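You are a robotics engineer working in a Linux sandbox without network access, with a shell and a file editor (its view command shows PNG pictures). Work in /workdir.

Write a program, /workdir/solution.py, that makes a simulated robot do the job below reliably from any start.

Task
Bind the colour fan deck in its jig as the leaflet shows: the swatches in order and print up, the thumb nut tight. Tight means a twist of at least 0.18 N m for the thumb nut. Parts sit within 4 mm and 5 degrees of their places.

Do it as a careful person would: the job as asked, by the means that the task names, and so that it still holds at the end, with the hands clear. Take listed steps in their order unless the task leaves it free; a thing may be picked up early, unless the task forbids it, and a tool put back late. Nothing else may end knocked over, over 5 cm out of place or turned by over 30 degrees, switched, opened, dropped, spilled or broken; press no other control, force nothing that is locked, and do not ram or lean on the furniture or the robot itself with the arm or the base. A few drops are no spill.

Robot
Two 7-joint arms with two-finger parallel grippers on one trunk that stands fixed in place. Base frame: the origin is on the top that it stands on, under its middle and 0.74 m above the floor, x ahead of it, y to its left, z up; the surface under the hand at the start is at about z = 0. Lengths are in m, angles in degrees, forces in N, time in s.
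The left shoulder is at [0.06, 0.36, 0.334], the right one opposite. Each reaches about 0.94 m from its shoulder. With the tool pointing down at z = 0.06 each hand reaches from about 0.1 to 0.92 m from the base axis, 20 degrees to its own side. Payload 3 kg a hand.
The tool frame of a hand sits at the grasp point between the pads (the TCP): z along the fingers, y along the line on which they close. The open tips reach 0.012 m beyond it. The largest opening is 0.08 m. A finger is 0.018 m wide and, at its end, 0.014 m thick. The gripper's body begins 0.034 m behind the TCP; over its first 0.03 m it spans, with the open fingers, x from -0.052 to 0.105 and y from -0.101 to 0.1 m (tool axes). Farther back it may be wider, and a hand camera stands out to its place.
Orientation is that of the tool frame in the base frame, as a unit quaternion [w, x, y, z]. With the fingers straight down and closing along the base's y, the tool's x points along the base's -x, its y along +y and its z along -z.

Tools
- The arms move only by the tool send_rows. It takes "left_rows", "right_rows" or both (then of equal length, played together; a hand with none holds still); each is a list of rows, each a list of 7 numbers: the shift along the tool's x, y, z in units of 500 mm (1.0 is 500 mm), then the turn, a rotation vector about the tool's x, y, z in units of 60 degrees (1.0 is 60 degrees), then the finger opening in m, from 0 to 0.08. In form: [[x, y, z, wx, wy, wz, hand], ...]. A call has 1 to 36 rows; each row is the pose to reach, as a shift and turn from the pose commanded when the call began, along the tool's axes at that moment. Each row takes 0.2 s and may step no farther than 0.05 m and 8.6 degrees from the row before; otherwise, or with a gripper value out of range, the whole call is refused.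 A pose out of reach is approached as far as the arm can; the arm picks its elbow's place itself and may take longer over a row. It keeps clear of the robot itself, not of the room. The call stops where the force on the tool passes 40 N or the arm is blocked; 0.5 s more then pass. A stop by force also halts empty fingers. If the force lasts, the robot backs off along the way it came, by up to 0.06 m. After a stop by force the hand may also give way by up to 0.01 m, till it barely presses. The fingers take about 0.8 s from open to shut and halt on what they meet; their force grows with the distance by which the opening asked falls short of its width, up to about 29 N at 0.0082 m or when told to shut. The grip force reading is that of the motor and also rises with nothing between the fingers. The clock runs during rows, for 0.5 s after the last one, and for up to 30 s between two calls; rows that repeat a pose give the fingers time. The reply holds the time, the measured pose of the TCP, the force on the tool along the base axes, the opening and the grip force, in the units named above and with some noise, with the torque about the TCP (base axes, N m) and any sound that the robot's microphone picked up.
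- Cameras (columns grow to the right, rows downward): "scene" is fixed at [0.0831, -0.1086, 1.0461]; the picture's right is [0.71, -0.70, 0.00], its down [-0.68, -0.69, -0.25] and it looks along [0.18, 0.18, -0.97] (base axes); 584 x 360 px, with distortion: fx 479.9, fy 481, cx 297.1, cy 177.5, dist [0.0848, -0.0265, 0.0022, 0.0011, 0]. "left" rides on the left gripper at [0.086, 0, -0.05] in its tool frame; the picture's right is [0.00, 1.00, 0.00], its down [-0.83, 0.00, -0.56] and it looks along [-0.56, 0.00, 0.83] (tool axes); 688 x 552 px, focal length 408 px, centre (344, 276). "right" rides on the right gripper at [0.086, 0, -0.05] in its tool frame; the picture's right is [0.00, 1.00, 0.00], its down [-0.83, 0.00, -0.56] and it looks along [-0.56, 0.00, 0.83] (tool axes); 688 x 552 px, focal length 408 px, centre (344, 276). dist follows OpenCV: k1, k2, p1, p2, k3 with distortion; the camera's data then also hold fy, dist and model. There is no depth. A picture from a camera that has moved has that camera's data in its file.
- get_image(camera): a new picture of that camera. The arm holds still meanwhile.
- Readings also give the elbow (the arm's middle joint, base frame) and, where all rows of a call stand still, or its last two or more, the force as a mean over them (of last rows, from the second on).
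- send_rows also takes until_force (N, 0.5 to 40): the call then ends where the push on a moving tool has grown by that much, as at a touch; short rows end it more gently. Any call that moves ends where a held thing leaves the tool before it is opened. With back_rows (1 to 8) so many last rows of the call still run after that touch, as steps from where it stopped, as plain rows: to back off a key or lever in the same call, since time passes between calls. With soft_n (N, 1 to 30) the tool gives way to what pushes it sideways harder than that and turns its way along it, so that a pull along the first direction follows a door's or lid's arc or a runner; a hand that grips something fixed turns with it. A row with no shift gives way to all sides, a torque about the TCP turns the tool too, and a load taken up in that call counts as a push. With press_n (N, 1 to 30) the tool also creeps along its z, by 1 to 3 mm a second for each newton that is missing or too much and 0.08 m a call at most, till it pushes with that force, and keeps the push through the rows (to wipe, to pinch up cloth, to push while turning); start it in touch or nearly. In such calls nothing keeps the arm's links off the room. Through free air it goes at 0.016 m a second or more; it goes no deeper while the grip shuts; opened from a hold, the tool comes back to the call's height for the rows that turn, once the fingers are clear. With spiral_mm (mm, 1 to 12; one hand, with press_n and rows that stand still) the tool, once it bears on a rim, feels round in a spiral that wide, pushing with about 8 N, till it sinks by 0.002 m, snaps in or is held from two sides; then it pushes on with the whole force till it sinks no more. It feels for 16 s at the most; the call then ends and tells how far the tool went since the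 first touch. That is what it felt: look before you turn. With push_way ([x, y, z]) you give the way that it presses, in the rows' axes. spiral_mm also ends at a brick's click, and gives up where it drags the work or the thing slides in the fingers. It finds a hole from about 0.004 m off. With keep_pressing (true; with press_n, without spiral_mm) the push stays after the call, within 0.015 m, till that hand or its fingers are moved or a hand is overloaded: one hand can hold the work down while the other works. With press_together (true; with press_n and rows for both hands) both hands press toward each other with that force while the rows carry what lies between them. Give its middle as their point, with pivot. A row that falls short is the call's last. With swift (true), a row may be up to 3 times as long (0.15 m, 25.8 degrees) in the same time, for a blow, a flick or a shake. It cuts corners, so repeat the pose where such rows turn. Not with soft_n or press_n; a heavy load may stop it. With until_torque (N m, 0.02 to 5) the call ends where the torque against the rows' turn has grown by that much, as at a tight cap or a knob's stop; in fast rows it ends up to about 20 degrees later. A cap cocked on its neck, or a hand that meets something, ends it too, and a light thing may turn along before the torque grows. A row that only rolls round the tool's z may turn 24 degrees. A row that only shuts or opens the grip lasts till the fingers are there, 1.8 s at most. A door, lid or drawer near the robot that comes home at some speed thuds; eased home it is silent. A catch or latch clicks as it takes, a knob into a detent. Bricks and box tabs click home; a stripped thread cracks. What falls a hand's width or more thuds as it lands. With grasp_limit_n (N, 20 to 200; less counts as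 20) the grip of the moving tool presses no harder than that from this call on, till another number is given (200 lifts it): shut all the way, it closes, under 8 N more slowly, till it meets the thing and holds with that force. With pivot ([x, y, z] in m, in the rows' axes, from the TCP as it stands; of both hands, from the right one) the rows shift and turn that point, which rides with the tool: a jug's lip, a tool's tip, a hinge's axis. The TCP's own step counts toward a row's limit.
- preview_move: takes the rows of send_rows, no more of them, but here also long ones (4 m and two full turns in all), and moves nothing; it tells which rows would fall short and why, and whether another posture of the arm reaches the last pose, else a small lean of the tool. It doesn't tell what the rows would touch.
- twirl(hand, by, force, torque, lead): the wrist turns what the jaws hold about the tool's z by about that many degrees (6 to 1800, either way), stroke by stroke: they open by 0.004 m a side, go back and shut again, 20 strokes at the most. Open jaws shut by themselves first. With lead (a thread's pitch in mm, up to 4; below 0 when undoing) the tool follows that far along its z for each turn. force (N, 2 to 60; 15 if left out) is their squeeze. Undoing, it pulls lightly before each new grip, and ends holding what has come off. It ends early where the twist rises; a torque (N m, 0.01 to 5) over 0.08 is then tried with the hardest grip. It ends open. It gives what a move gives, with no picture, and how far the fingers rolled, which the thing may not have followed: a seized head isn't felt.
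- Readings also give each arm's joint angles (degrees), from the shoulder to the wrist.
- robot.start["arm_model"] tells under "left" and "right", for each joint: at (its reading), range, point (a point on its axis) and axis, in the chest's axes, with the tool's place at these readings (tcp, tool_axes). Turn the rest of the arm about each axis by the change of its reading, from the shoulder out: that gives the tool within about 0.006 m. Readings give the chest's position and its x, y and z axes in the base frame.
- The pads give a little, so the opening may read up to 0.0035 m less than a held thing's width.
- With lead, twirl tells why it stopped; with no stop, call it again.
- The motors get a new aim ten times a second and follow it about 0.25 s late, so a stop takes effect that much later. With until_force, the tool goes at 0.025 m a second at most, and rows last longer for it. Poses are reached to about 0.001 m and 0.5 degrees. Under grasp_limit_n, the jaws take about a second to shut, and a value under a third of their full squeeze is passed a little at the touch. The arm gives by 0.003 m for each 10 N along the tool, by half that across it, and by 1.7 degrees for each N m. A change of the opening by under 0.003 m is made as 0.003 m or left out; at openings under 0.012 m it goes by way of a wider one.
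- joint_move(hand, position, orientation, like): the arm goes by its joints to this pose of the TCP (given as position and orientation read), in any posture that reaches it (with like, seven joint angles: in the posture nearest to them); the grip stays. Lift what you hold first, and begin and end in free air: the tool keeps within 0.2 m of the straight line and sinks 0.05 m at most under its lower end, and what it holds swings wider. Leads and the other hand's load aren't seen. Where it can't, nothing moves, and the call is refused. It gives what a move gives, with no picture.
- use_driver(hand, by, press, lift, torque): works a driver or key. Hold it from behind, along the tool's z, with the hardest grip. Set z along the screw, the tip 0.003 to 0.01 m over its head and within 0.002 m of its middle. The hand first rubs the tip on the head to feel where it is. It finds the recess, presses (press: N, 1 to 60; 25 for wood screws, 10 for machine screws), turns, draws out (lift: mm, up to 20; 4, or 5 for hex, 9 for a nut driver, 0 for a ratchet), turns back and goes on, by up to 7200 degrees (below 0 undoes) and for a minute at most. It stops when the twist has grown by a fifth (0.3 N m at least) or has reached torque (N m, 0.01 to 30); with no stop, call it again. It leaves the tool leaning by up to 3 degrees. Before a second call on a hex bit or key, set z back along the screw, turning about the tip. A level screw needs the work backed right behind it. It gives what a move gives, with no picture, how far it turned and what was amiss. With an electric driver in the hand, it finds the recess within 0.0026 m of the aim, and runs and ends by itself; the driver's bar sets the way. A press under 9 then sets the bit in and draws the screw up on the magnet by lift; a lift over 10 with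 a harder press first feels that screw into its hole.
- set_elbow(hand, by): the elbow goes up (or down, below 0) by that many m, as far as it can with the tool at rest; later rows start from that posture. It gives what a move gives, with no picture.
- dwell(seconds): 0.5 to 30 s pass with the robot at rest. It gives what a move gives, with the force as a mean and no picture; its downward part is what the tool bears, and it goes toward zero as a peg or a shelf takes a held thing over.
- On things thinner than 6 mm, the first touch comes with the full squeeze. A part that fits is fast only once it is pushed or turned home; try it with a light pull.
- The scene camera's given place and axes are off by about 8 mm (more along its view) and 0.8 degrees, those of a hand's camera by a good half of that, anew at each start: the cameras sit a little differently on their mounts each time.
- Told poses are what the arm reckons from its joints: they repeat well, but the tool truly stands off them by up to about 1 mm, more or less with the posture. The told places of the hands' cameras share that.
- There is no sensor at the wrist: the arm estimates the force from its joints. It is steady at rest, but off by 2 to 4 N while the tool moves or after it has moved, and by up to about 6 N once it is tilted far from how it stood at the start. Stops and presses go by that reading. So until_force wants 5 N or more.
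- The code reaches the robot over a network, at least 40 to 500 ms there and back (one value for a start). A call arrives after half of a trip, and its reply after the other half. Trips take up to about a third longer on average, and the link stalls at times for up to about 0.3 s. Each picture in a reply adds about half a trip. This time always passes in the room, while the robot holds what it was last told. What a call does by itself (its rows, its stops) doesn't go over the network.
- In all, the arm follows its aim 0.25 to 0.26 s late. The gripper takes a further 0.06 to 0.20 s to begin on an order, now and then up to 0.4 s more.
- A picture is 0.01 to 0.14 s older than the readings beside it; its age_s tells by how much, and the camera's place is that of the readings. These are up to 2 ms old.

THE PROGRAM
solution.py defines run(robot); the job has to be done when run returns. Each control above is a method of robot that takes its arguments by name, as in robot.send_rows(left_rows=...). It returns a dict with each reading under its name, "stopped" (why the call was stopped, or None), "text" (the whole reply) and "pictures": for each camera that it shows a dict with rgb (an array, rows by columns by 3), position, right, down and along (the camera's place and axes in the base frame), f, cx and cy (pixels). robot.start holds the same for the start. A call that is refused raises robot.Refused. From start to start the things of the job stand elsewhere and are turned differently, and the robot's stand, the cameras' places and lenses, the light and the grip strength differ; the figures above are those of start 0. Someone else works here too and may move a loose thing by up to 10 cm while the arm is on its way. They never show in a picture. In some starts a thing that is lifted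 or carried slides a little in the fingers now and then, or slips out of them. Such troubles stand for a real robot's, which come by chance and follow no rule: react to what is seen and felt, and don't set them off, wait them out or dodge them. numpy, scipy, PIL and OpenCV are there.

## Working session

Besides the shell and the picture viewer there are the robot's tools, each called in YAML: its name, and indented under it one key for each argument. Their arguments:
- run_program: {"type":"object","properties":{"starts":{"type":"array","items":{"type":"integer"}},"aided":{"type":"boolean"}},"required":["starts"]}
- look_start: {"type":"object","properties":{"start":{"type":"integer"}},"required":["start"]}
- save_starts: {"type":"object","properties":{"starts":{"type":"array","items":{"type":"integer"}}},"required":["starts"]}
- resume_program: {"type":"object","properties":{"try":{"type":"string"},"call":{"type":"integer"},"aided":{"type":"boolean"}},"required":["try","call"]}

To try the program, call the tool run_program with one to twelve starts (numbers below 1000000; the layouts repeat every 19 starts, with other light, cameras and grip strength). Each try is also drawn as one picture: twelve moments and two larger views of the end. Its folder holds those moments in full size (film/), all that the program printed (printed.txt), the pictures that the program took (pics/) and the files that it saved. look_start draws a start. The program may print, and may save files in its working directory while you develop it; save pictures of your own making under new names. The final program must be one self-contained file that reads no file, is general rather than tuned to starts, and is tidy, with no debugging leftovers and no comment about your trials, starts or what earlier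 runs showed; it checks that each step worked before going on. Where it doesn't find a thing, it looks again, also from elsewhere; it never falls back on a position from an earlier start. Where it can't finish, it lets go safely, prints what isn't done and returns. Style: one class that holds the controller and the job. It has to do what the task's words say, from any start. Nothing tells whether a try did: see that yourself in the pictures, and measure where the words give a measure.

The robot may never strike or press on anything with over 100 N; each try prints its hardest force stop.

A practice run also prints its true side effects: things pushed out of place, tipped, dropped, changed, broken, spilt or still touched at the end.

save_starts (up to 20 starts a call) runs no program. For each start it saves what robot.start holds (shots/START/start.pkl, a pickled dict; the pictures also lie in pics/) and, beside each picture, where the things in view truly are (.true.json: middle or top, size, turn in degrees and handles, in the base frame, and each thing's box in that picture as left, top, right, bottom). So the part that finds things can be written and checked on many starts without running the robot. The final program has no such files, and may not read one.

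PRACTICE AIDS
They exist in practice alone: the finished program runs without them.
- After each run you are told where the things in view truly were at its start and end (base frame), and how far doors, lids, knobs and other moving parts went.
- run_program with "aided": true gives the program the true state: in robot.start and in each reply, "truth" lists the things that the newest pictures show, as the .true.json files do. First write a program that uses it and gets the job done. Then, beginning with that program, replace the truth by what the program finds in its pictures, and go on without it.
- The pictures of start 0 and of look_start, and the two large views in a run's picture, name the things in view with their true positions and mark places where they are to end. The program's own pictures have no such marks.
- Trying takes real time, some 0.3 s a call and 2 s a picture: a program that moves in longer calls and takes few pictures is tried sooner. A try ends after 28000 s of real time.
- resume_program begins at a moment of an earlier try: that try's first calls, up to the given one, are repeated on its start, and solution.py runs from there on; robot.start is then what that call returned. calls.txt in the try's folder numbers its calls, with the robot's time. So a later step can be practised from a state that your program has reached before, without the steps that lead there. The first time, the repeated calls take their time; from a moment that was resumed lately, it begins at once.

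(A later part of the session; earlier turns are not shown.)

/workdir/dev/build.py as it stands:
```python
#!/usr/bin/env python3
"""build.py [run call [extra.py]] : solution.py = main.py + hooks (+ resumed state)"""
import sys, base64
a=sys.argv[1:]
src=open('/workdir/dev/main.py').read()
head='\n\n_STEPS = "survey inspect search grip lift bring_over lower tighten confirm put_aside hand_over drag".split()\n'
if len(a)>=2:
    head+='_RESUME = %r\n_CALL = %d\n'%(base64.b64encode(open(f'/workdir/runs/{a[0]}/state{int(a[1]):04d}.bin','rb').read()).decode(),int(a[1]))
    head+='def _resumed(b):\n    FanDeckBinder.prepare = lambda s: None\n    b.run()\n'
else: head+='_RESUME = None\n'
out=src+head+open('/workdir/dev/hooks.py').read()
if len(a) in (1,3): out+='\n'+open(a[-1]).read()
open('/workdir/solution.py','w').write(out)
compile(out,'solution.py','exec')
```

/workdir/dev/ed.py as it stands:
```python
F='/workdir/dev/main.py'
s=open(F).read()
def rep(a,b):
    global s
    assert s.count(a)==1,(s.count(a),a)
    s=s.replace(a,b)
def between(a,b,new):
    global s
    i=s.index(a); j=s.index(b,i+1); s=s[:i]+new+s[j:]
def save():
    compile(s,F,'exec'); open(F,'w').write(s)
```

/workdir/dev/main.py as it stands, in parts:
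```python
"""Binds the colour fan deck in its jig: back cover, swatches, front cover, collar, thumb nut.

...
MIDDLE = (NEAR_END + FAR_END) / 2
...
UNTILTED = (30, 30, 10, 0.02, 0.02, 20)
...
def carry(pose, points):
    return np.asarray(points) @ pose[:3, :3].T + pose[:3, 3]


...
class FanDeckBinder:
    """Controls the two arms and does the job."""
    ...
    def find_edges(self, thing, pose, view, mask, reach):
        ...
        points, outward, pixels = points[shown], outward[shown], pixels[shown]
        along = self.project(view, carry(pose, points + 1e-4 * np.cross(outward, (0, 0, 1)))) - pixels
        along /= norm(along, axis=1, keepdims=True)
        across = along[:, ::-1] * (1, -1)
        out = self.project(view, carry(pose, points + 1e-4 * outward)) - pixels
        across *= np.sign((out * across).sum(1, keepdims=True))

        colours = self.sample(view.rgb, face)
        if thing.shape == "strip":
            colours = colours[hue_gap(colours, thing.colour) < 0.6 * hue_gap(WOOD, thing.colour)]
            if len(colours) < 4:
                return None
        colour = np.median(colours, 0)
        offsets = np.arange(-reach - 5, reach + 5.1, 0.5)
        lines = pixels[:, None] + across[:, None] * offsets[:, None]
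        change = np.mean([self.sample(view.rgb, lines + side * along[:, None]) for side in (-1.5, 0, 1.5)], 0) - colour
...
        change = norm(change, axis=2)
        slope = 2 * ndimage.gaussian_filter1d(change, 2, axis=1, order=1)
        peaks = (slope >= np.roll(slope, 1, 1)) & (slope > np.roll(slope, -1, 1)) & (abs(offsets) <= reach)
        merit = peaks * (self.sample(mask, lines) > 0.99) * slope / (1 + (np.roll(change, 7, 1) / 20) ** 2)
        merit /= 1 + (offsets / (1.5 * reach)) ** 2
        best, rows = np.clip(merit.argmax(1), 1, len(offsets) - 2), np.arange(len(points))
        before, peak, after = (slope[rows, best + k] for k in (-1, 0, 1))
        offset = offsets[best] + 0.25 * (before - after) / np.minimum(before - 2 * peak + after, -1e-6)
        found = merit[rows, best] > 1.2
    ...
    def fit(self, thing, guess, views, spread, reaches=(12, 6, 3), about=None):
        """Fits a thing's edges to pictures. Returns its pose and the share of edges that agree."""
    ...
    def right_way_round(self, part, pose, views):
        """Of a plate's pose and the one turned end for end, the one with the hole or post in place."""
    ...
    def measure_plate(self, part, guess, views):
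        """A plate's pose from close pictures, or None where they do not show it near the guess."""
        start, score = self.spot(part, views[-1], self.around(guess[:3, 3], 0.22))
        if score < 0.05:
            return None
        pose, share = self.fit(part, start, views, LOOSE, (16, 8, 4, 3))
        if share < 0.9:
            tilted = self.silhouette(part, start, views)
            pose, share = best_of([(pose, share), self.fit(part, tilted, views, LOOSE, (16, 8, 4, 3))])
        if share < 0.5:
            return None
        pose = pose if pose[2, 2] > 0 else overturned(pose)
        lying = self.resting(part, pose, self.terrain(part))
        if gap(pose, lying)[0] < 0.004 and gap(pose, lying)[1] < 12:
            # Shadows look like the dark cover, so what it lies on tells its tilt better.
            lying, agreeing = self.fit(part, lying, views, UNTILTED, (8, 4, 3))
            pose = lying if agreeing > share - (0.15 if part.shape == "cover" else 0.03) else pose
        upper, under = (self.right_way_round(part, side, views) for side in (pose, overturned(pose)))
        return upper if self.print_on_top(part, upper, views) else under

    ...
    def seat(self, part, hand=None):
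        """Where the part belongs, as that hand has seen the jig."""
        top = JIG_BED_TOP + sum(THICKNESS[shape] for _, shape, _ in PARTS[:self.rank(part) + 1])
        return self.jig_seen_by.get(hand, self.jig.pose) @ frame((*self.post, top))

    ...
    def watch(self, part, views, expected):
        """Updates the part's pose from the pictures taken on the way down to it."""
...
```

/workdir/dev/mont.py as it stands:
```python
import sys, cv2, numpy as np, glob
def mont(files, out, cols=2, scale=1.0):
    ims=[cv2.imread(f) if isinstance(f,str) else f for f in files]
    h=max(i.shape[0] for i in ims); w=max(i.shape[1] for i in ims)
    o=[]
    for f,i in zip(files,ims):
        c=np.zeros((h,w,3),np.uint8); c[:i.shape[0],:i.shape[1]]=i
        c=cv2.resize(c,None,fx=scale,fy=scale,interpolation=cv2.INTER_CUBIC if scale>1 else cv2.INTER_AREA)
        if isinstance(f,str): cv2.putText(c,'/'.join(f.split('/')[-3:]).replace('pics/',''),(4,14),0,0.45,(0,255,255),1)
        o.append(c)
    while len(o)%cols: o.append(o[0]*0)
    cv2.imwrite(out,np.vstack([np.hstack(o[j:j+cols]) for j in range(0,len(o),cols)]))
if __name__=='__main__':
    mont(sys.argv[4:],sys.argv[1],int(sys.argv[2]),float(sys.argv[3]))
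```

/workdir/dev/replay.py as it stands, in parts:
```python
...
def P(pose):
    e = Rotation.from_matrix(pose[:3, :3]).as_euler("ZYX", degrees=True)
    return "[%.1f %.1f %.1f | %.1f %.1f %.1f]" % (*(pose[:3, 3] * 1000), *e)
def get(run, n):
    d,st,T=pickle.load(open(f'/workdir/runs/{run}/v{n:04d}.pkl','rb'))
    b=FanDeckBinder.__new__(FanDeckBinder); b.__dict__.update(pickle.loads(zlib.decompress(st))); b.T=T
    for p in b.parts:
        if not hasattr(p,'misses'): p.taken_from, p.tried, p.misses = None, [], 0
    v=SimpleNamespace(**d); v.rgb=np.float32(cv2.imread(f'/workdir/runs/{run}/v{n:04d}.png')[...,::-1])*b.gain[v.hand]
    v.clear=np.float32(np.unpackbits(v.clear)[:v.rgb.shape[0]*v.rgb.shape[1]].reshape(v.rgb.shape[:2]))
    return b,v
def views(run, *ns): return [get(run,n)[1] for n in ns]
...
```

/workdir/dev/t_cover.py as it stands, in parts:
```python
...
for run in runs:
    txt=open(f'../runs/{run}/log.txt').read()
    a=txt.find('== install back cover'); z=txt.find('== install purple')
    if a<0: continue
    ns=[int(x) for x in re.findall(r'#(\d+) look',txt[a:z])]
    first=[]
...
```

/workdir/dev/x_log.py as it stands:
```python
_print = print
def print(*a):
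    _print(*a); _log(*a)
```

View /tmp/a.png

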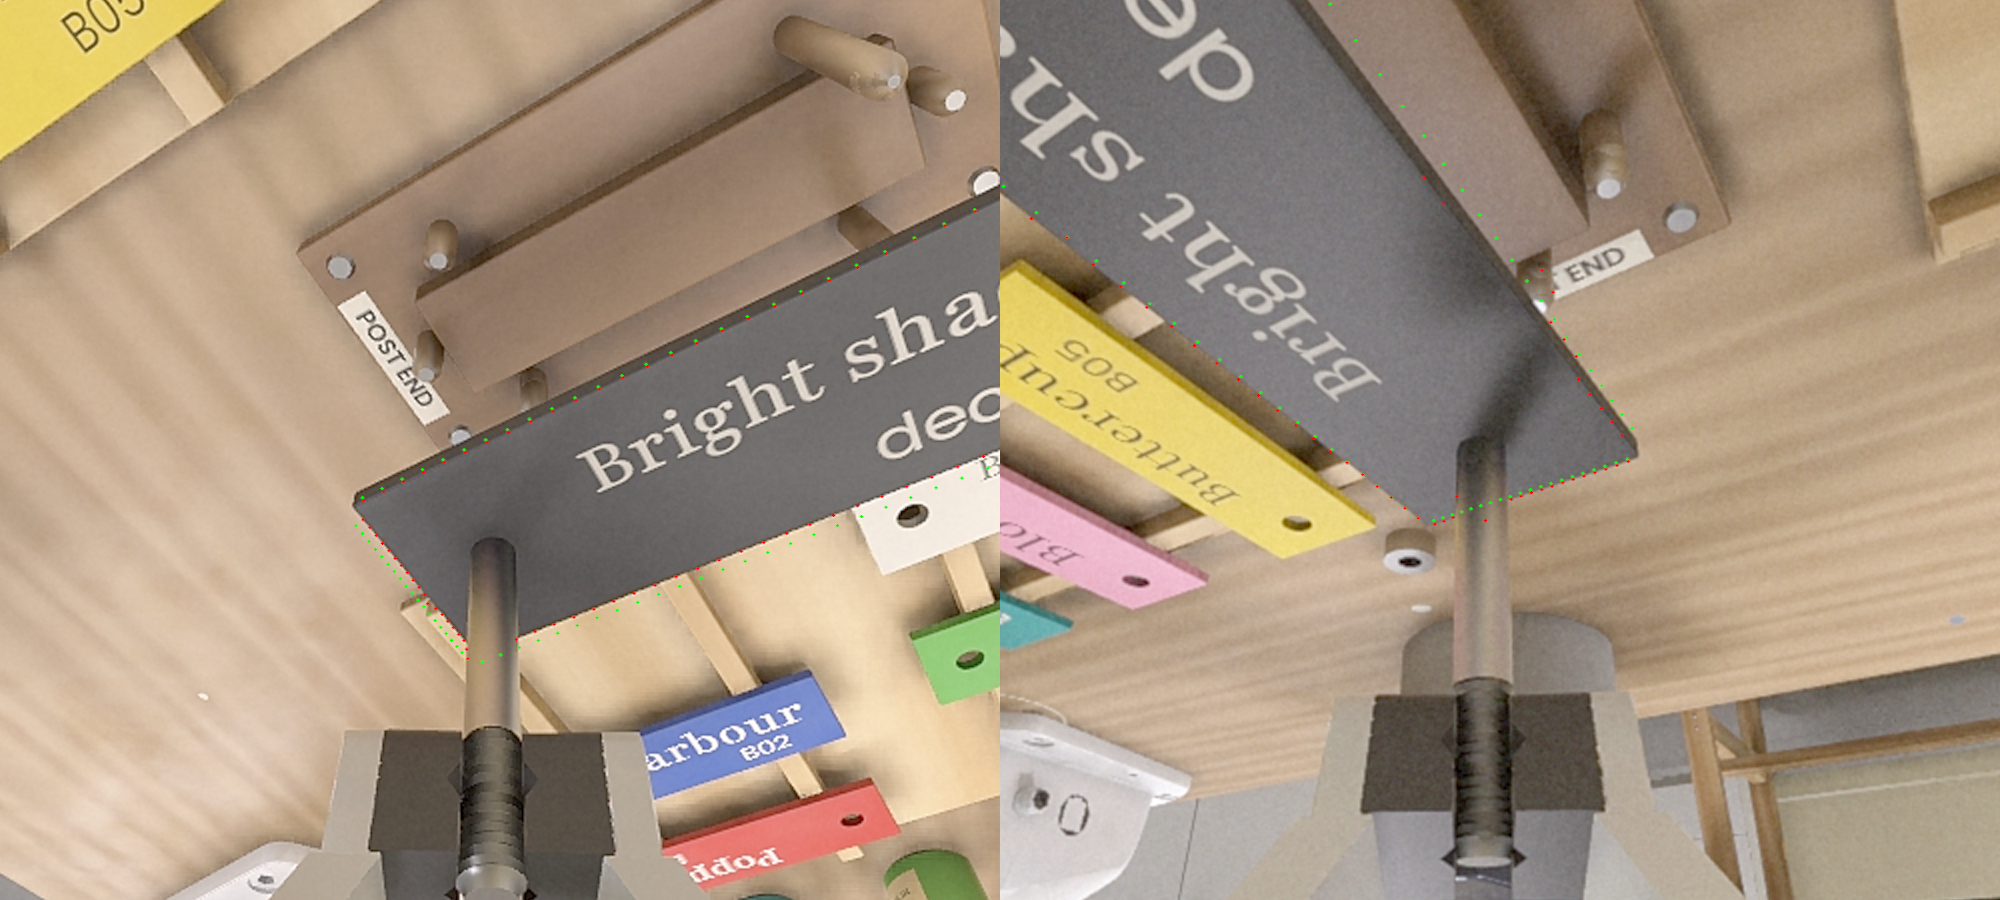

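```bash
cd /workdir/dev; cp main.py main_v4.py; python3 - <<'E'
from ed import *
rep('''        if thing.shape == "strip":
            # Shading changes only the brightness, so the side faces count with the top.
            change -= 0.85 * (change @ colour)[..., None] * colour / (colour @ colour)
''','''        if thing.shape in ("strip", "cover"):
            # Shading changes only the brightness, so the side faces count with the top; the grey cover's are darker.
            brighter = (change @ colour / (colour @ colour)).clip(max=0 if thing.shape == "cover" else np.inf)
            change -= 0.85 * brighter[..., None] * colour
''')
save()
E
sed -i "s/^priors=.*/priors={'old':(2,1,1.5,1,4,3),'A':(1.5,0.5,0.5,0.4,4,3)}/; s/if k!='old' and/if 0 and/" t_cover.py; python3 t_cover.py
```

```text
032_start20 95 left [0.0 0.0 51.7 | -30.0 20.0 180.0] start [18.3 1.1 48.8 | -32.2 17.1 169.4]
    old  | [15.9 0.3 50.0 | -32.3 17.4 169.4] 0.91 err [ 0.2 -0.2 -0.9] | [16.0 0.2 49.9 | -32.3 17.4 169.4] 0.90 err [ 0.5 -0.1 -0.5]
    A  | [16.3 0.3 49.6 | -32.5 17.1 169.4] 0.90 err [ 0.8 -0.3 -0.9] | [16.3 0.1 49.6 | -32.3 17.3 169.3] 0.90 err [ 0.8 -0.1 -0.4]
032_start21 101 right [0.0 0.0 50.0 | -150.0 0.0 -180.0] start [-0.1 0.1 50.0 | -150.3 -0.1 -179.9]
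    old  | [1.2 0.5 50.5 | -150.7 0.6 -179.6] 0.92 err [ 0.5  0.6 -0.7] | [1.3 0.5 50.4 | -150.6 1.1 -179.7] 0.92 err [-0.2  0.3  0.2]
    A  | [1.4 0.5 50.3 | -150.7 0.5 -179.6] 0.92 err [ 0.5  0.5 -0.6] | [1.3 0.5 50.4 | -150.6 1.2 -179.4] 0.92 err [-0.2  0.1  0.2]
032_start23 93 right [0.0 0.0 50.0 | 180.0 0.0 180.0] start [0.2 -0.4 51.1 | 179.8 -0.4 179.9]
    old  | [2.2 -0.4 50.8 | -179.7 -1.7 179.8] 0.95 err [ 0.5  0.3 -1.3] | [2.3 -0.4 50.8 | -179.6 -1.8 179.8] 0.95 err [ 0.7  0.7 -1.4]
    A  | [2.2 -0.4 50.9 | -179.7 -1.7 179.9] 0.95 err [ 0.5  0.3 -1.3] | [2.2 -0.4 50.8 | -179.6 -1.7 179.9] 0.93 err [ 0.8  0.7 -1.3]
032_start24 92 left [0.0 0.0 50.0 | 180.0 0.0 180.0] start [0.4 -0.2 50.1 | -180.0 -0.1 179.8]
    old  | [0.8 -0.2 50.3 | -179.6 0.1 179.9] 1.00 err [ 0.3 -0.5 -0. ] | [0.6 -0.3 50.6 | -179.4 1.3 179.9] 1.00 err [-0.1 -0.6 -0. ]
    A  | [0.9 -0.2 50.2 | -179.5 0.1 179.9] 1.00 err [ 0.3 -0.5  0. ] | [0.7 -0.3 50.4 | -179.4 1.3 179.9] 1.00 err [-0.1 -0.5  0. ]
032_start26 97 left [0.0 0.0 50.0 | -0.0 0.0 180.0] start [-0.3 -0.6 50.2 | 0.2 0.0 -180.0]
    old  | [0.8 0.1 51.2 | 0.1 -0.6 179.8] 0.94 err [-0.8  1.2  0.1] | [1.0 0.1 51.0 | 0.1 -0.8 179.9] 0.94 err [ 0.2  0.7 -0.4]
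    A  | [1.1 0.0 50.9 | 0.1 -0.8 179.8] 0.94 err [-0.4  1.3  0.2] | [1.1 0.1 51.0 | 0.1 -0.8 179.8] 0.94 err [ 0.3  0.8 -0.4]
032_start27 108 right [0.0 0.0 50.0 | -150.0 0.0 -180.0] start [-0.0 0.1 49.9 | -149.8 -0.3 180.0]
    old  | [0.0 0.5 52.1 | -149.8 1.1 -179.2] 0.95 err [ 0.2  0.9 -1. ] | [-0.1 0.4 52.4 | -149.7 1.3 -179.0] 0.95 err [ 0.4  0.8 -1. ]
    A  | [1.0 0.5 50.5 | -149.9 0.5 -179.5] 0.85 err [-0.4  0.7  0.1] | [0.7 0.5 51.1 | -149.9 0.8 -179.4] 0.95 err [-0.1  0.7 -0.1]
032_start33 110 right [0.0 0.0 50.0 | 150.0 0.0 180.0] start [-0.4 0.3 50.2 | 150.1 -0.1 179.8]
    old  | [0.6 -0.6 50.3 | 150.2 0.7 179.7] 0.86 err [ 0.2  0.5 -0.4] | [0.5 -0.6 50.4 | 150.0 1.3 180.0] 0.86 err [-0.1 -0.1 -0.1]
    A  | [0.6 -0.5 50.4 | 150.3 0.7 179.3] 0.88 err [ 0.2  0.6 -0.4] | [0.4 -0.6 50.6 | 150.1 1.5 179.2] 0.84 err [-0.1  0.3 -0.1]
032_start34 90 right [0.0 0.0 50.0 | -0.0 0.0 180.0] start [0.3 0.6 50.1 | 0.0 -0.1 -179.9]
    old  | [0.4 0.6 50.6 | 0.6 -0.5 -179.9] 0.92 err [ 1.2  0.4 -1.5] | [0.4 0.6 50.6 | 0.6 -0.4 -179.9] 0.96 err [ 1.6  0.2 -1.5]
    A  | [0.6 0.6 50.5 | 0.6 -0.6 -179.9] 0.94 err [ 1.4  0.4 -1.5] | [0.4 0.6 50.5 | 0.6 -0.5 -179.9] 0.96 err [ 1.7  0.2 -1.5]
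038_start38 93 right [0.0 0.0 50.0 | 180.0 0.0 180.0] start [0.5 -0.7 49.7 | 179.8 -0.1 179.9]
    old  | [2.1 0.1 50.7 | -179.6 1.2 -179.8] 0.98 err [ 0.1  0.7 -0.3] | [1.8 0.2 51.0 | -179.6 3.1 -179.9] 1.00 err [-0.3 -0.1  0.9]
    A  | [2.3 0.1 50.4 | -179.6 1.1 -179.8] 0.96 err [-0.1  0.7 -0. ] | [1.9 0.1 50.8 | -179.6 3.0 -179.8] 1.00 err [-0.4 -0.1  1.1]
038_start41 99 left [0.0 0.0 50.0 | 180.0 0.0 180.0] start [-0.2 0.5 49.8 | -179.7 -0.3 180.0]
    old  | [0.2 0.6 51.2 | 178.8 0.9 179.7] 0.83 err [0.2 0.4 2.1] | [0.0 0.7 51.5 | 178.7 1.3 179.6] 0.83 err [0.6 0.9 2.4]
    A  | [0.9 0.5 50.4 | 178.8 0.6 179.9] 0.81 err [-0.2  0.2  2.7] | [0.6 0.5 50.7 | 178.7 1.0 179.8] 0.83 err [0.  0.7 3. ]
038_start44 93 left [0.0 0.0 50.0 | 180.0 0.0 180.0] start [-0.6 -0.6 50.7 | 179.9 0.0 179.9]
    old  | [-1.6 0.2 50.1 | -176.8 3.5 -179.6] 1.00 err [-0.5 -0.6  0.2] | [-1.5 0.2 50.0 | -176.6 3.5 -179.7] 1.00 err [-0.9  0.2  0.1]
    A  | [-1.8 0.2 50.3 | -176.8 3.6 -179.6] 1.00 err [-0.4 -0.6  0.1] | [-1.6 0.2 50.1 | -176.6 3.5 -179.6] 1.00 err [-0.9  0.1 -0. ]
038_start47 100 left [85.0 0.0 6.0 | -0.0 10.0 180.0] start [-84.1 0.4 21.7 | -0.1 10.2 179.8]
    old  | [-81.1 -0.9 21.7 | 0.2 9.7 179.5] 0.89 err [-1.5 -0.7 -0.5] | [-81.1 -0.9 21.7 | 0.2 9.7 179.5] 0.00 err [-82.  -19.4  35.8]
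    A  | [-81.0 -0.9 21.6 | 0.3 9.7 179.7] 0.89 err [-1.4 -0.8 -0.4] | [-81.0 -0.9 21.6 | 0.3 9.7 179.7] 0.00 err [-81.9 -19.5  35.9]
038_start48 100 left [85.0 0.0 5.0 | -0.0 0.0 180.0] start [-85.8 0.1 5.2 | -0.2 -0.1 180.0]
    old  | [-84.1 -1.9 4.2 | 0.5 -0.9 178.7] 1.00 err [0.9 0.4 0.7] | [-84.1 -1.9 4.2 | 0.5 -0.9 178.7] 0.00 err [-8.9 -7.3 44.5]
    A  | [-84.1 -1.8 4.2 | 0.5 -0.9 179.6] 0.94 err [ 1.1 -0.1  0.7] | [-84.1 -1.8 4.2 | 0.5 -0.9 179.6] 0.00 err [-8.8 -6.8 44.6]
038_start49 90 left [0.0 0.0 50.0 | 60.0 0.0 180.0] start [0.2 -0.5 50.1 | 59.9 -0.1 -179.7]
    old  | [1.2 0.4 51.5 | 59.8 0.1 -179.8] 0.96 err [-1.1 -0.4 -0.7] | [1.2 0.4 51.5 | 59.8 0.1 -179.9] 0.90 err [-0.5  0.1 -0.9]
    A  | [1.7 0.5 50.8 | 59.7 0.2 -179.3] 0.96 err [-0.8 -0.2 -0. ] | [1.6 0.5 51.0 | 59.8 0.0 -179.5] 0.90 err [-0.1  0.3 -0.4]
038_start50 90 left [0.0 0.0 50.0 | -0.0 0.0 180.0] start [-0.5 -0.6 50.0 | 0.0 0.0 -180.0]
    old  | [-0.2 -0.3 50.5 | 0.0 0.1 179.9] 0.96 err [-1.   0.6 -0.7] | [-0.2 -0.3 50.4 | 0.0 0.1 179.9] 0.97 err [-0.8  0.1 -0.5]
    A  | [-0.1 -0.3 50.4 | 0.0 -0.0 179.9] 0.94 err [-0.8  0.6 -0.7] | [-0.1 -0.3 50.4 | 0.0 0.1 179.9] 0.97 err [-0.8  0.1 -0.5]
038_start51 97 left [0.0 0.0 50.0 | -30.0 0.0 180.0] start [-0.8 -0.9 50.1 | -29.5 -0.1 -180.0]
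    old  | [-0.4 0.4 49.8 | -29.9 -0.2 179.3] 0.93 err [ 0.1  0.6 -0.3] | [-0.3 0.5 49.8 | -29.9 -0.3 179.4] 0.93 err [0.3 0.6 0.2]
    A  | [-0.4 0.4 49.9 | -29.9 -0.2 179.4] 0.93 err [ 0.1  0.6 -0.4] | [-0.3 0.5 49.8 | -29.9 -0.3 179.4] 0.93 err [0.3 0.6 0.2]
038_start54 93 left [0.0 0.0 50.0 | -150.0 0.0 -180.0] start [0.1 -0.1 50.3 | -149.9 -0.2 -179.9]
    old  | [0.9 -0.6 50.9 | -149.9 -0.6 179.9] 0.93 err [ 1.5  0.1 -0.8] | [0.9 -0.6 50.9 | -149.8 -0.5 179.9] 0.95 err [ 2.   0.5 -1.2]
    A  | [1.1 -0.6 50.5 | -149.9 -0.7 179.6] 0.93 err [ 1.4  0.1 -0.6] | [1.0 -0.6 50.6 | -149.9 -0.6 179.7] 0.95 err [ 2.   0.6 -1.1]
038_start55 109 left [0.0 0.0 50.0 | 180.0 0.0 180.0] start [-0.4 -0.0 49.9 | -180.0 -0.4 -179.8]
    old  | [-1.4 2.2 50.1 | 179.5 -1.5 -178.6] 0.31 err [20.   0.8 30. ] | [-1.4 2.2 50.1 | 179.5 -1.5 -178.6] 0.00 err [34.2 20.9 39. ]
    A  | [-1.2 1.5 49.8 | 177.8 -1.6 -179.1] 0.21 err [19.9  1.8 30.3] | [-1.2 1.5 49.8 | 177.8 -1.6 -179.1] 0.00 err [33.8 21.8 39.3]
038_start56 94 left [0.0 0.0 50.0 | -0.0 0.0 180.0] start [-0.4 -1.2 50.5 | -0.3 0.1 179.9]
    old  | [-0.1 -0.7 51.1 | -1.0 -0.4 179.7] 0.96 err [ 0.3  0.3 -0.6] | [-0.0 -0.7 51.1 | -1.0 -0.4 179.7] 0.96 err [ 0.1  0.1 -0.3]
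    A  | [0.1 -0.7 51.0 | -1.0 -0.5 179.7] 0.94 err [ 0.6  0.3 -0.6] | [0.0 -0.7 51.0 | -1.0 -0.5 179.7] 0.96 err [ 0.1  0.1 -0.3]
```

```bash
cd /workdir/dev; cat > t_cover2.py <<'E'
from replay import *
import re,os,main_v4
new=FanDeckBinder.find_edges; old=main_v4.FanDeckBinder.find_edges
runs=[r for r in sorted(os.listdir('../runs')) if r[:3] in('032','038')]
for run in runs:
    txt=open(f'../runs/{run}/log.txt').read()
    a=txt.find('== install back cover'); z=txt.find('== install purple')
    if a<0: continue
    ns=[int(x) for x in re.findall(r'#(\d+) look',txt[a:z])]
    print(run)
    for k,f in (('old',old),('new',new)):
        FanDeckBinder.find_edges=f
        b,v=get(run,ns[1]); vs=views(run,*ns[:2]); p=b.parts[0]
        err=lambda pose,b:((carry(pose,(MIDDLE,0,0.0265))-b.T['back cover']['centre'])*1000).round(1)
        pose=b.measure_plate(p,p.pose,vs); out='%s %s'%(P(pose),err(pose,b)) if pose is not None else 'None'
        try:
            seen=[]
            for n in ns[2:5]:
                bb,vv=get(run,n); pp=bb.parts[0]; pp.pose=pose; seen.append(vv); bb.watch(pp,seen,pose); pose=pp.pose; out+=' w%s'%err(pose,bb)
        except Setback as e: out+=str(e)
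        b,v=get(run,ns[-1]); p=b.parts[0]; vs=views(run,*ns[-2:])
        pose,share=b.fit(p,b.seat(p,v.hand),vs,(1.5, 1.5, 0.3, 0.5, 0.3, 3),(8,4,3))
        print('  ',k,out,'conf %.2f'%share,err(pose,b))
E
python3 t_cover2.py
```

```text
032_start20
   old [91.6 -73.8 4.5 | -30.2 0.0 -0.0] [0.7 0.4 0. ] w[ 1.2 -0.4  0. ] w[ 0.9 -0.6 -0.1] w[ 0.7 -1.2 -0.2] conf 0.74 [ 1.7 -0.3 -0.6]
   new [91.5 -73.7 4.5 | -30.2 0.0 0.0] [ 0.6  0.4 -0. ] w[ 1.2 -0.4 -0.1] w[ 0.8 -0.8 -0.3] w[ 0.8 -0.6 -0.7] conf 0.94 [ 1.2 -0.3 -0.6]
032_start21
   old [244.6 299.2 18.2 | 114.1 2.2 1.3] [-0.6  0.8  0.8] w[-1.8  1.8  0.5] w[-2.2  2.1  0.1] w[-2.5  2.5 -0.4] conf 0.70 [-0.8  1.  -0.1]
   new [244.6 299.3 18.2 | 114.1 2.2 1.5] [-0.5  0.8  0.8] w[-1.   0.6  0.7] w[-1.2  0.9  0.4] w[-1.4  0.8  0.1] conf 0.89 [-0.9  0.9 -0.1]
032_start23
   old [352.1 51.5 19.4 | -163.6 3.3 -2.5] [ 0.5 -0.4  0.1] w[-1.1 -0.2 -0.1] w[-1.5 -0.2 -0.4] w[-1.6 -0.1 -1.1] conf 0.80 [-0.1  0.1 -0.6]
   new [352.1 51.6 19.4 | -163.7 3.5 -1.4] [ 0.2  0.2 -0.1] w[ 0.7  0.8 -0.1] w[ 0.3  0.9 -0.4] w[-0.1  0.9 -0.6] conf 0.96 [-0.1  0.2 -0.4]
032_start24
   old [248.2 -140.1 12.3 | -171.9 4.0 0.0] [ 0.4 -1.   0.4] w[-1.  -1.5  0.2] w[-1.3 -1.3 -0.2] w[-1.5 -1.3 -0.3] conf 0.71 [ 1.  -0.1 -0.3]
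   new [248.2 -140.2 12.2 | -172.0 4.0 0.0] [ 0.5 -1.   0.3] w[ 0.1 -1.3  0.1] w[-1.1 -1.3 -0.2] w[-1.3 -1.3 -0.3] conf 0.92 [ 0.9 -0.1 -0.4]
032_start26
   old [500.8 -90.2 5.7 | -144.5 -7.6 -5.6] [ 2.8 -2.6  0.1] w[ 2.7 -1.6  0.2] w[ 2.7 -1.5  0.1] w[ 2.9 -1.4  0.1] conf 0.76 [ 0.4  0.2 -0.3]
   new [500.6 -90.0 5.2 | -144.4 -7.6 -3.0] [ 2.  -1.5 -0.3] w[ 1.8 -0.7 -0.2] w[ 1.7 -0.6 -0.2] w[ 1.7 -0.6 -0.1] conf 0.96 [ 0.3  0.4 -0.2]
032_start27
   old [319.6 15.1 17.1 | -0.3 0.0 -10.4] [-0.9  0.7  1.2] w[0.6 1.  1. ] w[0.6 0.9 0.8]the back cover is no longer where it was conf 0.75 [-0.5 -0.2 -0.5]
   new [319.7 15.3 16.7 | -0.3 0.0 -10.4] [-0.8  0.8  0.8] w[0.2 0.8 0.7] w[0.2 0.7 0.5] w[0.5 0.5 0.3] conf 0.89 [-0.5 -0.3 -0.4]
032_start33
   old [138.7 74.4 3.8 | 113.1 0.0 -0.0] [-0.9  0.1 -0.7] w[-1.1  1.5 -1. ] w[-0.9  1.9 -1.2] w[-1.1  2.1 -1.3] conf 0.75 [ 0.   0.2 -0.4]
   new [138.7 74.4 3.8 | 113.1 0.0 0.0] [-0.9  0.1 -0.7] w[-0.8 -0.  -0.6] w[-0.6 -0.1 -0.5] w[-0.6 -0.1 -0.6] conf 0.92 [-0.1  0.2 -0.4]
032_start34
   old [332.0 157.1 18.2 | -43.5 0.0 0.0] [ 1.4  0.4 -0.3] w[ 1.2  0.6 -0.4] w[ 1.7  0.3 -0.7] w[ 1.6  0.2 -1.1] conf 0.70 [ 1.6  1.1 -0.9]
   new [332.0 156.9 18.4 | -43.4 0.0 -0.0] [ 1.5  0.3 -0.1] w[ 1.2  0.7 -0.2] w[ 1.2  0.6 -0.6] w[ 1.3  0.6 -1. ] conf 0.95 [ 1.5  1.  -0.9]
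038_start38
   old [352.4 66.1 20.5 | -33.7 3.4 6.6] [ 0.4  0.4 -0. ] w[ 1.4 -0.3 -0.3] w[ 1.7 -0.4 -0.6] w[ 1.7 -0.6 -0.5] conf 0.79 [-0.5  0.1 -0.2]
   new [352.3 65.9 20.6 | -33.6 3.5 7.0] [0.4 0.1 0. ] w[0.1 0.3 0.1] w[0.  0.3 0.2] w[-0.1  0.3  0.1] conf 0.95 [-0.4  0.1 -0. ]
038_start41
   old [461.3 -179.3 10.2 | -177.9 -3.1 -15.7] [ 1.5 -1.1  3.2] w[ 0.6 -0.7  3.3] w[ 0.2 -0.4  3.4] w[-0.2 -0.3  3.2] conf 0.70 [ 1.   0.2 -0.4]
   new [461.2 -180.1 14.1 | -178.4 -0.1 -5.2] [-0.2  3.2  5.6] w[1.6 4.2 5.5] w[1.7 4.2 5. ]the back cover is no longer where it was conf 0.95 [ 0.6  0.2 -0.5]
038_start44
   old [195.1 -89.7 18.4 | 9.4 -0.1 5.6] [-0.7 -3.5 -0.2] w[ 0.2 -2.8 -0.2] w[ 0.7 -2.8 -0.6] w[ 1.1 -2.7 -0.9] conf 0.81 [-0.8 -0.4 -0.5]
   new [195.0 -89.0 17.8 | 9.4 -0.1 0.8] [-1.1 -0.6 -0.6] w[-1.1 -0.5 -0.6] w[-1.  -0.5 -0.6] w[-1.  -0.6 -0.6] conf 0.92 [-1.  -0.3 -0.4]
038_start47
   old [147.4 -276.2 8.2 | 43.7 -6.6 -6.0] [-0.6 -0.6  0.8] w[-0.9 -0.7  0.7] w[-2.  -2.   0.1] w[-3.4 -3.3 -0.3] conf 0.69 [ 0.3 -0.3 -0.7]
   new [147.7 -276.3 8.2 | 43.8 -6.5 -5.4] [-0.2 -0.8  0.7] w[-0.8 -1.   0.5] w[-0.7 -1.2  0.3] w[-0.8 -1.2  0.1] conf 0.82 [ 0.3 -0.4 -0.6]
038_start48
   old [161.5 -270.0 9.3 | 33.2 -11.6 -6.3] [ 0.5 -3.  -0.4] w[-1.4 -1.8 -0.7] w[-1.1 -2.  -0.5] w[-1.  -2.1 -0.5] conf 0.75 [-0.3 -1.6 -0. ]
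   new [162.4 -269.2 9.9 | 33.1 -11.3 -7.3] [ 1.2 -1.8 -0.1] w[-0.1 -0.4 -0.3] w[ 0.6 -0.4 -0.2] w[ 0.6 -0.3 -0.1] conf 0.97 [-0.4 -1.4  0.1]
038_start49
   old [133.4 -2.4 4.2 | -87.3 -0.0 -0.0] [ 0.6  1.1 -0.3] w[-0.9  0.7 -0.4] w[-1.6  0.9 -0.3] w[-1.7  0.7 -0.4] conf 0.79 [ 0.8  0.6 -0.5]
   new [133.5 -2.4 4.2 | -87.3 -0.0 -0.0] [ 0.7  1.1 -0.3] w[ 0.5  0.8 -0.4] w[ 0.4  0.9 -0.4] w[ 0.4  0.8 -0.5] conf 0.95 [ 0.7  0.7 -0.3]
038_start50
   old [200.7 -167.1 17.9 | 79.3 7.0 -2.5] [-1.1 -0.4 -0.6] w[-1.  -0.5 -0.5] w[-1.3 -0.5 -0.3] w[-1.4 -0.5 -0.2] conf 0.84 [ 0.1 -0.3 -0.6]
   new [200.7 -167.1 17.9 | 79.3 7.0 -2.5] [-1.1 -0.4 -0.6] w[-1.  -0.4 -0.5] w[-1.3 -0.4 -0.3] w[-1.4 -0.4 -0.3] conf 0.97 [ 0.  -0.2 -0.5]
038_start51
   old [170.4 -27.0 3.3 | 92.6 -0.0 0.0] [ 0.3  0.5 -1.2] w[-0.7  0.2 -1.2] w[-0.8  0.1 -1.1] w[-1.3  0.4 -0.9] conf 0.75 [ 0.1 -0.1 -0.1]
   new [170.4 -27.0 3.3 | 92.6 -0.0 0.0] [ 0.2  0.4 -1.2] w[-0.6  0.3 -1.1] w[-0.6  0.4 -0.7] w[-0.5  0.5 -0.5] conf 0.82 [ 0.   0.1 -0.1]
038_start54
   old [235.2 -203.6 11.8 | -41.8 -7.8 5.7] [0.8 1.4 0.4] w[ 2.  -0.1  0.5] w[ 2.2 -0.3  0.5] w[ 2.4 -0.4  0.3] conf 0.71 [ 2.2  0.6 -0.8]
   new [235.1 -203.7 11.8 | -41.7 -7.8 5.7] [0.8 1.4 0.4] w[1.5 0.4 0.4] w[1.3 0.5 0. ] w[ 1.5  0.3 -0.3] conf 0.90 [ 1.6  0.4 -0.7]
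038_start55
   old [321.0 -64.6 4.0 | 7.3 0.0 -0.0] [ 0.1 -0.6 -0.5] w[-0.4 -1.  -0.6] w[ 1.5 -0.5 -1. ] w[ 2.  -0.3 -1. ] conf 0.75 [-0.   0.1 -0.5]
   new [321.0 -64.7 4.0 | 7.3 0.0 0.0] [ 0.1 -0.7 -0.5] w[-0.1 -1.  -0.7] w[-0.  -0.7 -0.7] w[-0.1 -0.6 -0.5] conf 0.95 [ 0.   0.  -0.4]
038_start56
   old [113.9 -61.9 6.5 | -5.4 -4.5 0.0] [-0.  -0.1  1.6] w[-0.6 -1.   1.5] w[-0.  -0.8  1.4] w[0.4 0.1 1.1] conf 0.81 [ 0.8 -0.7 -0.5]
   new [114.1 -61.8 6.2 | -5.4 -4.5 -0.0] [ 0.1 -0.1  1.4] w[-0.4 -0.9  1.3] w[-0.1 -0.8  1.2] w[0.2 0.1 0.8] conf 0.95 [ 0.8 -0.7 -0.4]
```

```bash
cd /workdir/dev; cat > t_cover3.py <<'E'
from replay import *
import re,os
runs=[r for r in sorted(os.listdir('../runs')) if r[:3] in('032','038')]
of=FanDeckBinder.fit
def f(s,*a,**k):
    pose,share=of(s,*a,**k)
    pp=s.right_way_round(s.parts[0],pose,a[2])
    print('     ',P(pp),'%.2f'%share,((carry(pp,(MIDDLE,0,0.0265))-s.T['back cover']['centre'])*1000).round(1), 'rest' if a[3]==UNTILTED else '')
    return pose,share
FanDeckBinder.fit=f
for run in runs:
    txt=open(f'../runs/{run}/log.txt').read()
    a=txt.find('== install back cover'); z=txt.find('== install purple')
    ns=[int(x) for x in re.findall(r'#(\d+) look',txt[a:z])]
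    print(run,ns[:2])
    b,v=get(run,ns[1]); vs=views(run,*ns[:2]); p=b.parts[0]
    b.measure_plate(p,p.pose,vs)
E
python3 t_cover3.py
```

```text
032_start20 [72, 75]
      [91.5 -73.8 4.8 | -30.2 0.2 1.0] 0.88 [ 0.4 -0.1  0.1] 
      [91.5 -73.8 4.7 | -30.2 0.2 0.9] 0.88 [ 0.5 -0.1  0.1] 
      [91.5 -73.7 4.5 | -30.2 0.0 0.0] 0.88 [ 0.6  0.4 -0. ] rest
032_start21 [75, 82]
      [244.6 299.3 18.2 | 114.1 2.2 1.5] 0.95 [-0.5  0.8  0.8] 
032_start23 [74, 77]
      [352.1 51.6 19.4 | -163.7 3.5 -1.4] 0.87 [ 0.2  0.2 -0.1] 
      [352.1 51.6 19.4 | -163.7 3.5 -1.1] 0.87 [ 0.2  0.4 -0.1] 
032_start24 [73, 76]
      [248.3 -140.3 12.1 | -172.0 3.8 -1.0] 0.95 [ 0.7 -1.5  0.4] 
      [248.2 -140.2 12.2 | -172.0 4.0 0.0] 0.94 [ 0.5 -1.   0.3] rest
032_start26 [75, 78]
      [500.6 -90.0 5.2 | -144.4 -7.6 -3.0] 0.90 [ 2.  -1.5 -0.3] 
      [500.6 -90.0 5.2 | -144.4 -7.6 -2.9] 0.90 [ 2.  -1.5 -0.3] 
032_start27 [70, 73]
      [319.7 15.3 16.2 | -0.4 -0.4 -10.0] 0.91 [-1.   0.6  0.6] 
      [319.7 15.3 16.7 | -0.3 0.0 -10.4] 0.91 [-0.8  0.8  0.8] rest
032_start33 [91, 94]
      [138.7 74.4 4.0 | 113.1 0.1 1.0] 0.98 [-0.5  0.3 -0.6] 
      [138.7 74.4 3.8 | 113.1 0.0 0.0] 0.98 [-0.9  0.1 -0.7] rest
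032_start34 [71, 74]
      [332.0 156.9 19.1 | -43.4 0.5 -1.2] 0.92 [2.1 0.5 0.2] 
      [332.0 156.9 18.4 | -43.4 0.0 -0.0] 0.91 [ 1.5  0.3 -0.1] rest
038_start38 [74, 77]
      [352.3 65.9 20.6 | -33.6 3.5 7.0] 0.94 [0.4 0.1 0. ] 
      [351.8 66.8 16.9 | -33.7 0.0 0.0] 0.64 [ 0.3  4.5 -0.6] rest
038_start41 [76, 79]
      [461.3 -179.2 9.8 | -177.8 -2.0 -15.6] 0.79 [ 1.1 -1.2  2. ] 
      [461.3 -179.2 9.8 | -177.8 -2.0 -15.9] 0.80 [ 1.  -1.3  1.9] 
      [461.2 -180.1 14.1 | -178.4 -0.1 -5.2] 0.67 [-0.2  3.2  5.6] rest
038_start44 [74, 77]
      [195.0 -89.0 17.8 | 9.4 -0.1 0.8] 0.89 [-1.1 -0.6 -0.6] 
      [195.0 -89.0 17.8 | 9.4 -0.1 0.7] 0.89 [-1.1 -0.6 -0.6] 
038_start47 [75, 80]
      [147.7 -276.3 8.2 | 43.8 -6.5 -5.4] 0.97 [-0.2 -0.8  0.7] 
      [147.8 -276.6 5.9 | 44.1 -9.2 -0.0] 0.76 [ 0.4 -3.9  0.7] rest
038_start48 [75, 80]
      [162.4 -269.2 10.1 | 33.1 -10.9 -7.3] 0.78 [ 1.4 -1.7 -0. ] 
      [162.3 -269.1 10.2 | 33.1 -10.9 -8.5] 0.78 [ 1.1 -1.1 -0.1] 
      [162.4 -269.2 9.9 | 33.1 -11.3 -7.3] 0.78 [ 1.2 -1.8 -0.1] rest
038_start49 [71, 74]
      [133.5 -2.4 4.2 | -87.3 -0.0 -1.4] 0.98 [ 1.4  1.2 -0.3] 
      [133.5 -2.4 4.2 | -87.3 -0.0 -0.0] 0.98 [ 0.7  1.1 -0.3] rest
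038_start50 [71, 74]
      [200.7 -166.9 18.4 | 79.2 7.4 -1.4] 0.98 [-0.5 -0.2 -0.5] 
      [200.7 -167.1 17.9 | 79.3 7.0 -2.5] 0.98 [-1.1 -0.4 -0.6] rest
038_start51 [75, 78]
      [170.4 -27.0 3.0 | 92.6 -0.2 0.2] 0.97 [ 0.4  0.3 -1.3] 
      [170.4 -27.0 3.3 | 92.6 -0.0 0.0] 0.97 [ 0.2  0.4 -1.2] rest
038_start54 [73, 76]
      [235.4 -204.2 13.7 | -41.5 -6.0 5.6] 0.97 [2.  0.3 0.9] 
      [235.1 -203.7 11.8 | -41.7 -7.8 5.7] 0.88 [0.8 1.4 0.4] rest
038_start55 [90, 93]
      [321.0 -64.7 4.2 | 7.3 0.2 0.2] 0.97 [ 0.3 -0.8 -0.4] 
      [321.0 -64.7 4.0 | 7.3 0.0 0.0] 0.97 [ 0.1 -0.7 -0.5] rest
038_start56 [73, 76]
      [114.1 -62.0 6.6 | -5.4 -4.2 2.3] 0.91 [ 0.2 -1.3  1.5] 
      [114.1 -61.8 6.2 | -5.4 -4.5 -0.0] 0.90 [ 0.1 -0.1  1.4] rest
```

```bash
cd /workdir/dev; python3 - <<'E'
from ed import *
rep('''            # Shadows look like the dark cover, so what it lies on tells its tilt better.
            lying, agreeing = self.fit(part, lying, views, UNTILTED, (8, 4, 3))
            pose = lying if agreeing > share - (0.15 if part.shape == "cover" else 0.03) else pose
''','''            # What a plate lies on tells its tilt better than the pictures do.
            lying, agreeing = self.fit(part, lying, views, UNTILTED, (8, 4, 3))
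            pose = lying if agreeing > share - 0.03 else pose
''')
save()
E
./build.py x_log.py
```

```text
(no output)
```

run_program:
  starts: [58,59,64,74]
  aided: true

```text
start 58: the program ran to its end; ended at 11 s after 6 calls; force stops 1, the hardest at 50 N; side effects: none; picture: runs/039_start58/film.png
truly, at the start (base frame, m): back cover middle [0.132, -0.098, 0.031], turned -120.0 degrees; purple swatch middle [0.373, 0.059, 0.016], turned -90.0 degrees; blue swatch middle [0.214, -0.32, 0.016], turned -91.0 degrees; teal swatch middle [0.212, 0.133, 0.016], turned 90.0 degrees; green swatch middle [0.374, -0.323, 0.016], turned -91.0 degrees; yellow swatch middle [0.214, -0.017, 0.016], turned -90.0 degrees; orange swatch middle [0.372, 0.134, 0.016], turned -90.0 degrees; red swatch middle [0.213, -0.395, 0.016], turned 89.0 degrees; pink swatch middle [0.213, 0.058, 0.016], turned -90.0 degrees; front cover middle [0.376, -0.248, 0.016], turned -91.0 degrees; spacer collar middle [0.113, -0.024, 0.005], turned -31.0 degrees; thumb nut middle [0.483, -0.401, 0.007], turned 16.0 degrees; leaflet middle [0.566, -0.118, 0.133], turned -91.0 degrees; ribbed drying board middle [0.294, -0.321, 0.007], turned -91.0 degrees; orange tester pot middle [0.354, -0.491, 0.026], turned -120.0 degrees; sign arch middle [0.429, -0.57, 0.048], turned -90.0 degrees
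truly, at the end (base frame, m): back cover middle [0.132, -0.098, 0.031], turned -120.0 degrees; blue swatch middle [0.214, -0.32, 0.016], turned -91.0 degrees; teal swatch middle [0.212, 0.133, 0.016], turned 90.0 degrees; green swatch middle [0.374, -0.323, 0.016], turned -91.0 degrees; yellow swatch middle [0.214, -0.017, 0.016], turned -90.0 degrees; red swatch middle [0.213, -0.395, 0.016], turned 89.0 degrees; pink swatch middle [0.213, 0.058, 0.016], turned -90.0 degrees; front cover middle [0.376, -0.248, 0.016], turned -91.0 degrees; spacer collar middle [0.113, -0.024, 0.005], turned -31.0 degrees; thumb nut middle [0.483, -0.401, 0.007], turned 16.0 degrees
Stopped: the left arm was stopped on its way. Not done: back cover, purple swatch, blue swatch, teal swatch, green swatch, yellow swatch, orange swatch, red swatch, pink swatch, front cover, spacer collar, thumb nut

start 59: the program ran to its end; ended at 1260 s after 632 calls; force stops 0; side effects: none; picture: runs/039_start59/film.png
truly, at the start (base frame, m): back cover middle [0.226, 0.343, 0.042], turned 24.0 degrees; purple swatch middle [0.385, 0.619, 0.016], turned -74.0 degrees; blue swatch middle [0.273, 0.18, 0.016], turned -90.0 degrees; teal swatch middle [0.21, 0.646, 0.016], turned 106.0 degrees; green swatch middle [0.433, 0.18, 0.016], turned -90.0 degrees; yellow swatch middle [0.252, 0.502, 0.016], turned -74.0 degrees; orange swatch middle [0.364, 0.691, 0.016], turned -74.0 degrees; red swatch middle [0.273, 0.105, 0.016], turned 90.0 degrees; pink swatch middle [0.231, 0.574, 0.016], turned -74.0 degrees; front cover middle [0.433, 0.255, 0.016], turned -90.0 degrees; thumb nut middle [0.059, 0.152, 0.007], turned -83.0 degrees; ribbed drying board middle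 [0.308, 0.597, 0.007], turned -74.0 degrees; leaflet middle [0.621, 0.356, 0.133], turned -88.0 degrees; green tester pot middle [0.322, 0.009, 0.026], turned -105.0 degrees; ribbed drying board middle [0.353, 0.18, 0.007], turned -90.0 degrees; leaflet middle [0.639, -0.37, 0.133], turned -90.0 degrees
truly, at the end (base frame, m): back cover middle [0.335, 0.37, 0.048], turned -91.0 degrees; purple swatch middle [0.335, 0.37, 0.024], turned -91.0 degrees; blue swatch middle [0.335, 0.37, 0.028], turned -91.0 degrees; teal swatch middle [0.335, 0.37, 0.032], turned -90.0 degrees; green swatch middle [0.335, 0.371, 0.036], turned -91.0 degrees; yellow swatch middle [0.334, 0.37, 0.04], turned -91.0 degrees; orange swatch middle [0.335, 0.371, 0.044], turned -91.0 degrees; red swatch middle [0.335, 0.371, 0.048], turned -91.0 degrees; pink swatch middle [0.335, 0.371, 0.052], turned -90.0 degrees; front cover middle [0.335, 0.371, 0.056], turned -91.0 degrees; spacer collar middle [0.287, 0.371, 0.062], turned 121.0 degrees; thumb nut middle [0.287, 0.371, 0.073], turned 173.0 degrees
Trying again: the back cover is not between the fingers.
Trying again: the left arm does not reach.
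The fan deck is bound.

start 64: the program ran to its end; ended at 987 s after 491 calls; force stops 0; side effects: none; picture: runs/039_start64/film.png
truly, at the start (base frame, m): back cover middle [0.464, -0.115, 0.038], turned 125.0 degrees; purple swatch middle [0.404, 0.157, 0.016], turned -82.0 degrees; blue swatch middle [0.296, -0.261, 0.016], turned -93.0 degrees; teal swatch middle [0.235, 0.209, 0.016], turned 98.0 degrees; green swatch middle [0.456, -0.268, 0.016], turned -93.0 degrees; yellow swatch middle [0.256, 0.06, 0.016], turned -82.0 degrees; orange swatch middle [0.394, 0.231, 0.016], turned -82.0 degrees; red swatch middle [0.293, -0.336, 0.016], turned 87.0 degrees; pink swatch middle [0.246, 0.135, 0.016], turned -82.0 degrees; front cover middle [0.46, -0.193, 0.016], turned -93.0 degrees; spacer collar middle [0.437, 0.05, 0.01], turned 142.0 degrees; leaflet middle [0.644, -0.051, 0.133], turned -90.0 degrees; sign arch middle [0.479, -0.52, 0.048], turned -90.0 degrees; orange tester pot middle [0.404, -0.441, 0.026], turned -120.0 degrees; ribbed drying board middle [0.376, -0.265, 0.007], turned -93.0 degrees; arch holder middle [0.495, -0.52, 0.011], turned -90.0 degrees
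truly, at the end (base frame, m): back cover middle [0.334, -0.08, 0.048], turned -90.0 degrees; purple swatch middle [0.334, -0.08, 0.024], turned -90.0 degrees; blue swatch middle [0.334, -0.08, 0.028], turned -90.0 degrees; teal swatch middle [0.335, -0.08, 0.032], turned -90.0 degrees; green swatch middle [0.335, -0.08, 0.036], turned -90.0 degrees; yellow swatch middle [0.335, -0.08, 0.04], turned -90.0 degrees; orange swatch middle [0.335, -0.08, 0.044], turned -90.0 degrees; red swatch middle [0.335, -0.08, 0.048], turned -90.0 degrees; pink swatch middle [0.335, -0.08, 0.052], turned -90.0 degrees; front cover middle [0.335, -0.08, 0.056], turned -90.0 degrees; spacer collar middle [0.287, -0.08, 0.062], turned 121.0 degrees; thumb nut middle [0.287, -0.081, 0.073], turned -36.0 degrees
The fan deck is bound.

start 74: the program ran to its end; ended at 865 s after 438 calls; force stops 0; side effects: none; picture: runs/039_start74/film.png
truly, at the start (base frame, m): back cover middle [0.368, -0.058, 0.031], turned -83.0 degrees; purple swatch middle [0.41, 0.119, 0.016], turned -74.0 degrees; blue swatch middle [0.253, -0.315, 0.016], turned -90.0 degrees; teal swatch middle [0.236, 0.147, 0.016], turned 106.0 degrees; green swatch middle [0.413, -0.315, 0.016], turned -90.0 degrees; yellow swatch middle [0.278, 0.003, 0.016], turned -74.0 degrees; orange swatch middle [0.389, 0.191, 0.016], turned -74.0 degrees; red swatch middle [0.253, -0.39, 0.016], turned 90.0 degrees; pink swatch middle [0.257, 0.075, 0.016], turned -74.0 degrees; front cover middle [0.412, -0.24, 0.016], turned -90.0 degrees; spacer collar middle [0.204, -0.131, 0.005], turned -3.0 degrees; thumb nut middle [0.579, -0.427, 0.007], turned -144.0 degrees; leaflet middle [0.62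, -0.133, 0.133], turned -94.0 degrees; ribbed drying board middle [0.334, 0.097, 0.007], turned -74.0 degrees; sign arch middle [0.479, -0.57, 0.048], turned -90.0 degrees; orange tester pot middle [0.404, -0.491, 0.026], turned -120.0 degrees
truly, at the end (base frame, m): back cover middle [0.334, -0.129, 0.048], turned -90.0 degrees; purple swatch middle [0.334, -0.129, 0.024], turned -90.0 degrees; blue swatch middle [0.335, -0.129, 0.028], turned -90.0 degrees; teal swatch middle [0.334, -0.129, 0.032], turned -90.0 degrees; green swatch middle [0.335, -0.13, 0.036], turned -89.0 degrees; yellow swatch middle [0.334, -0.129, 0.04], turned -90.0 degrees; orange swatch middle [0.335, -0.129, 0.044], turned -90.0 degrees; red swatch middle [0.334, -0.13, 0.048], turned -89.0 degrees; pink swatch middle [0.334, -0.13, 0.052], turned -89.0 degrees; front cover middle [0.334, -0.13, 0.056], turned -89.0 degrees; spacer collar middle [0.287, -0.129, 0.062], turned -143.0 degrees; thumb nut middle [0.287, -0.129, 0.073], turned 133.0 degrees
The fan deck is bound.
```

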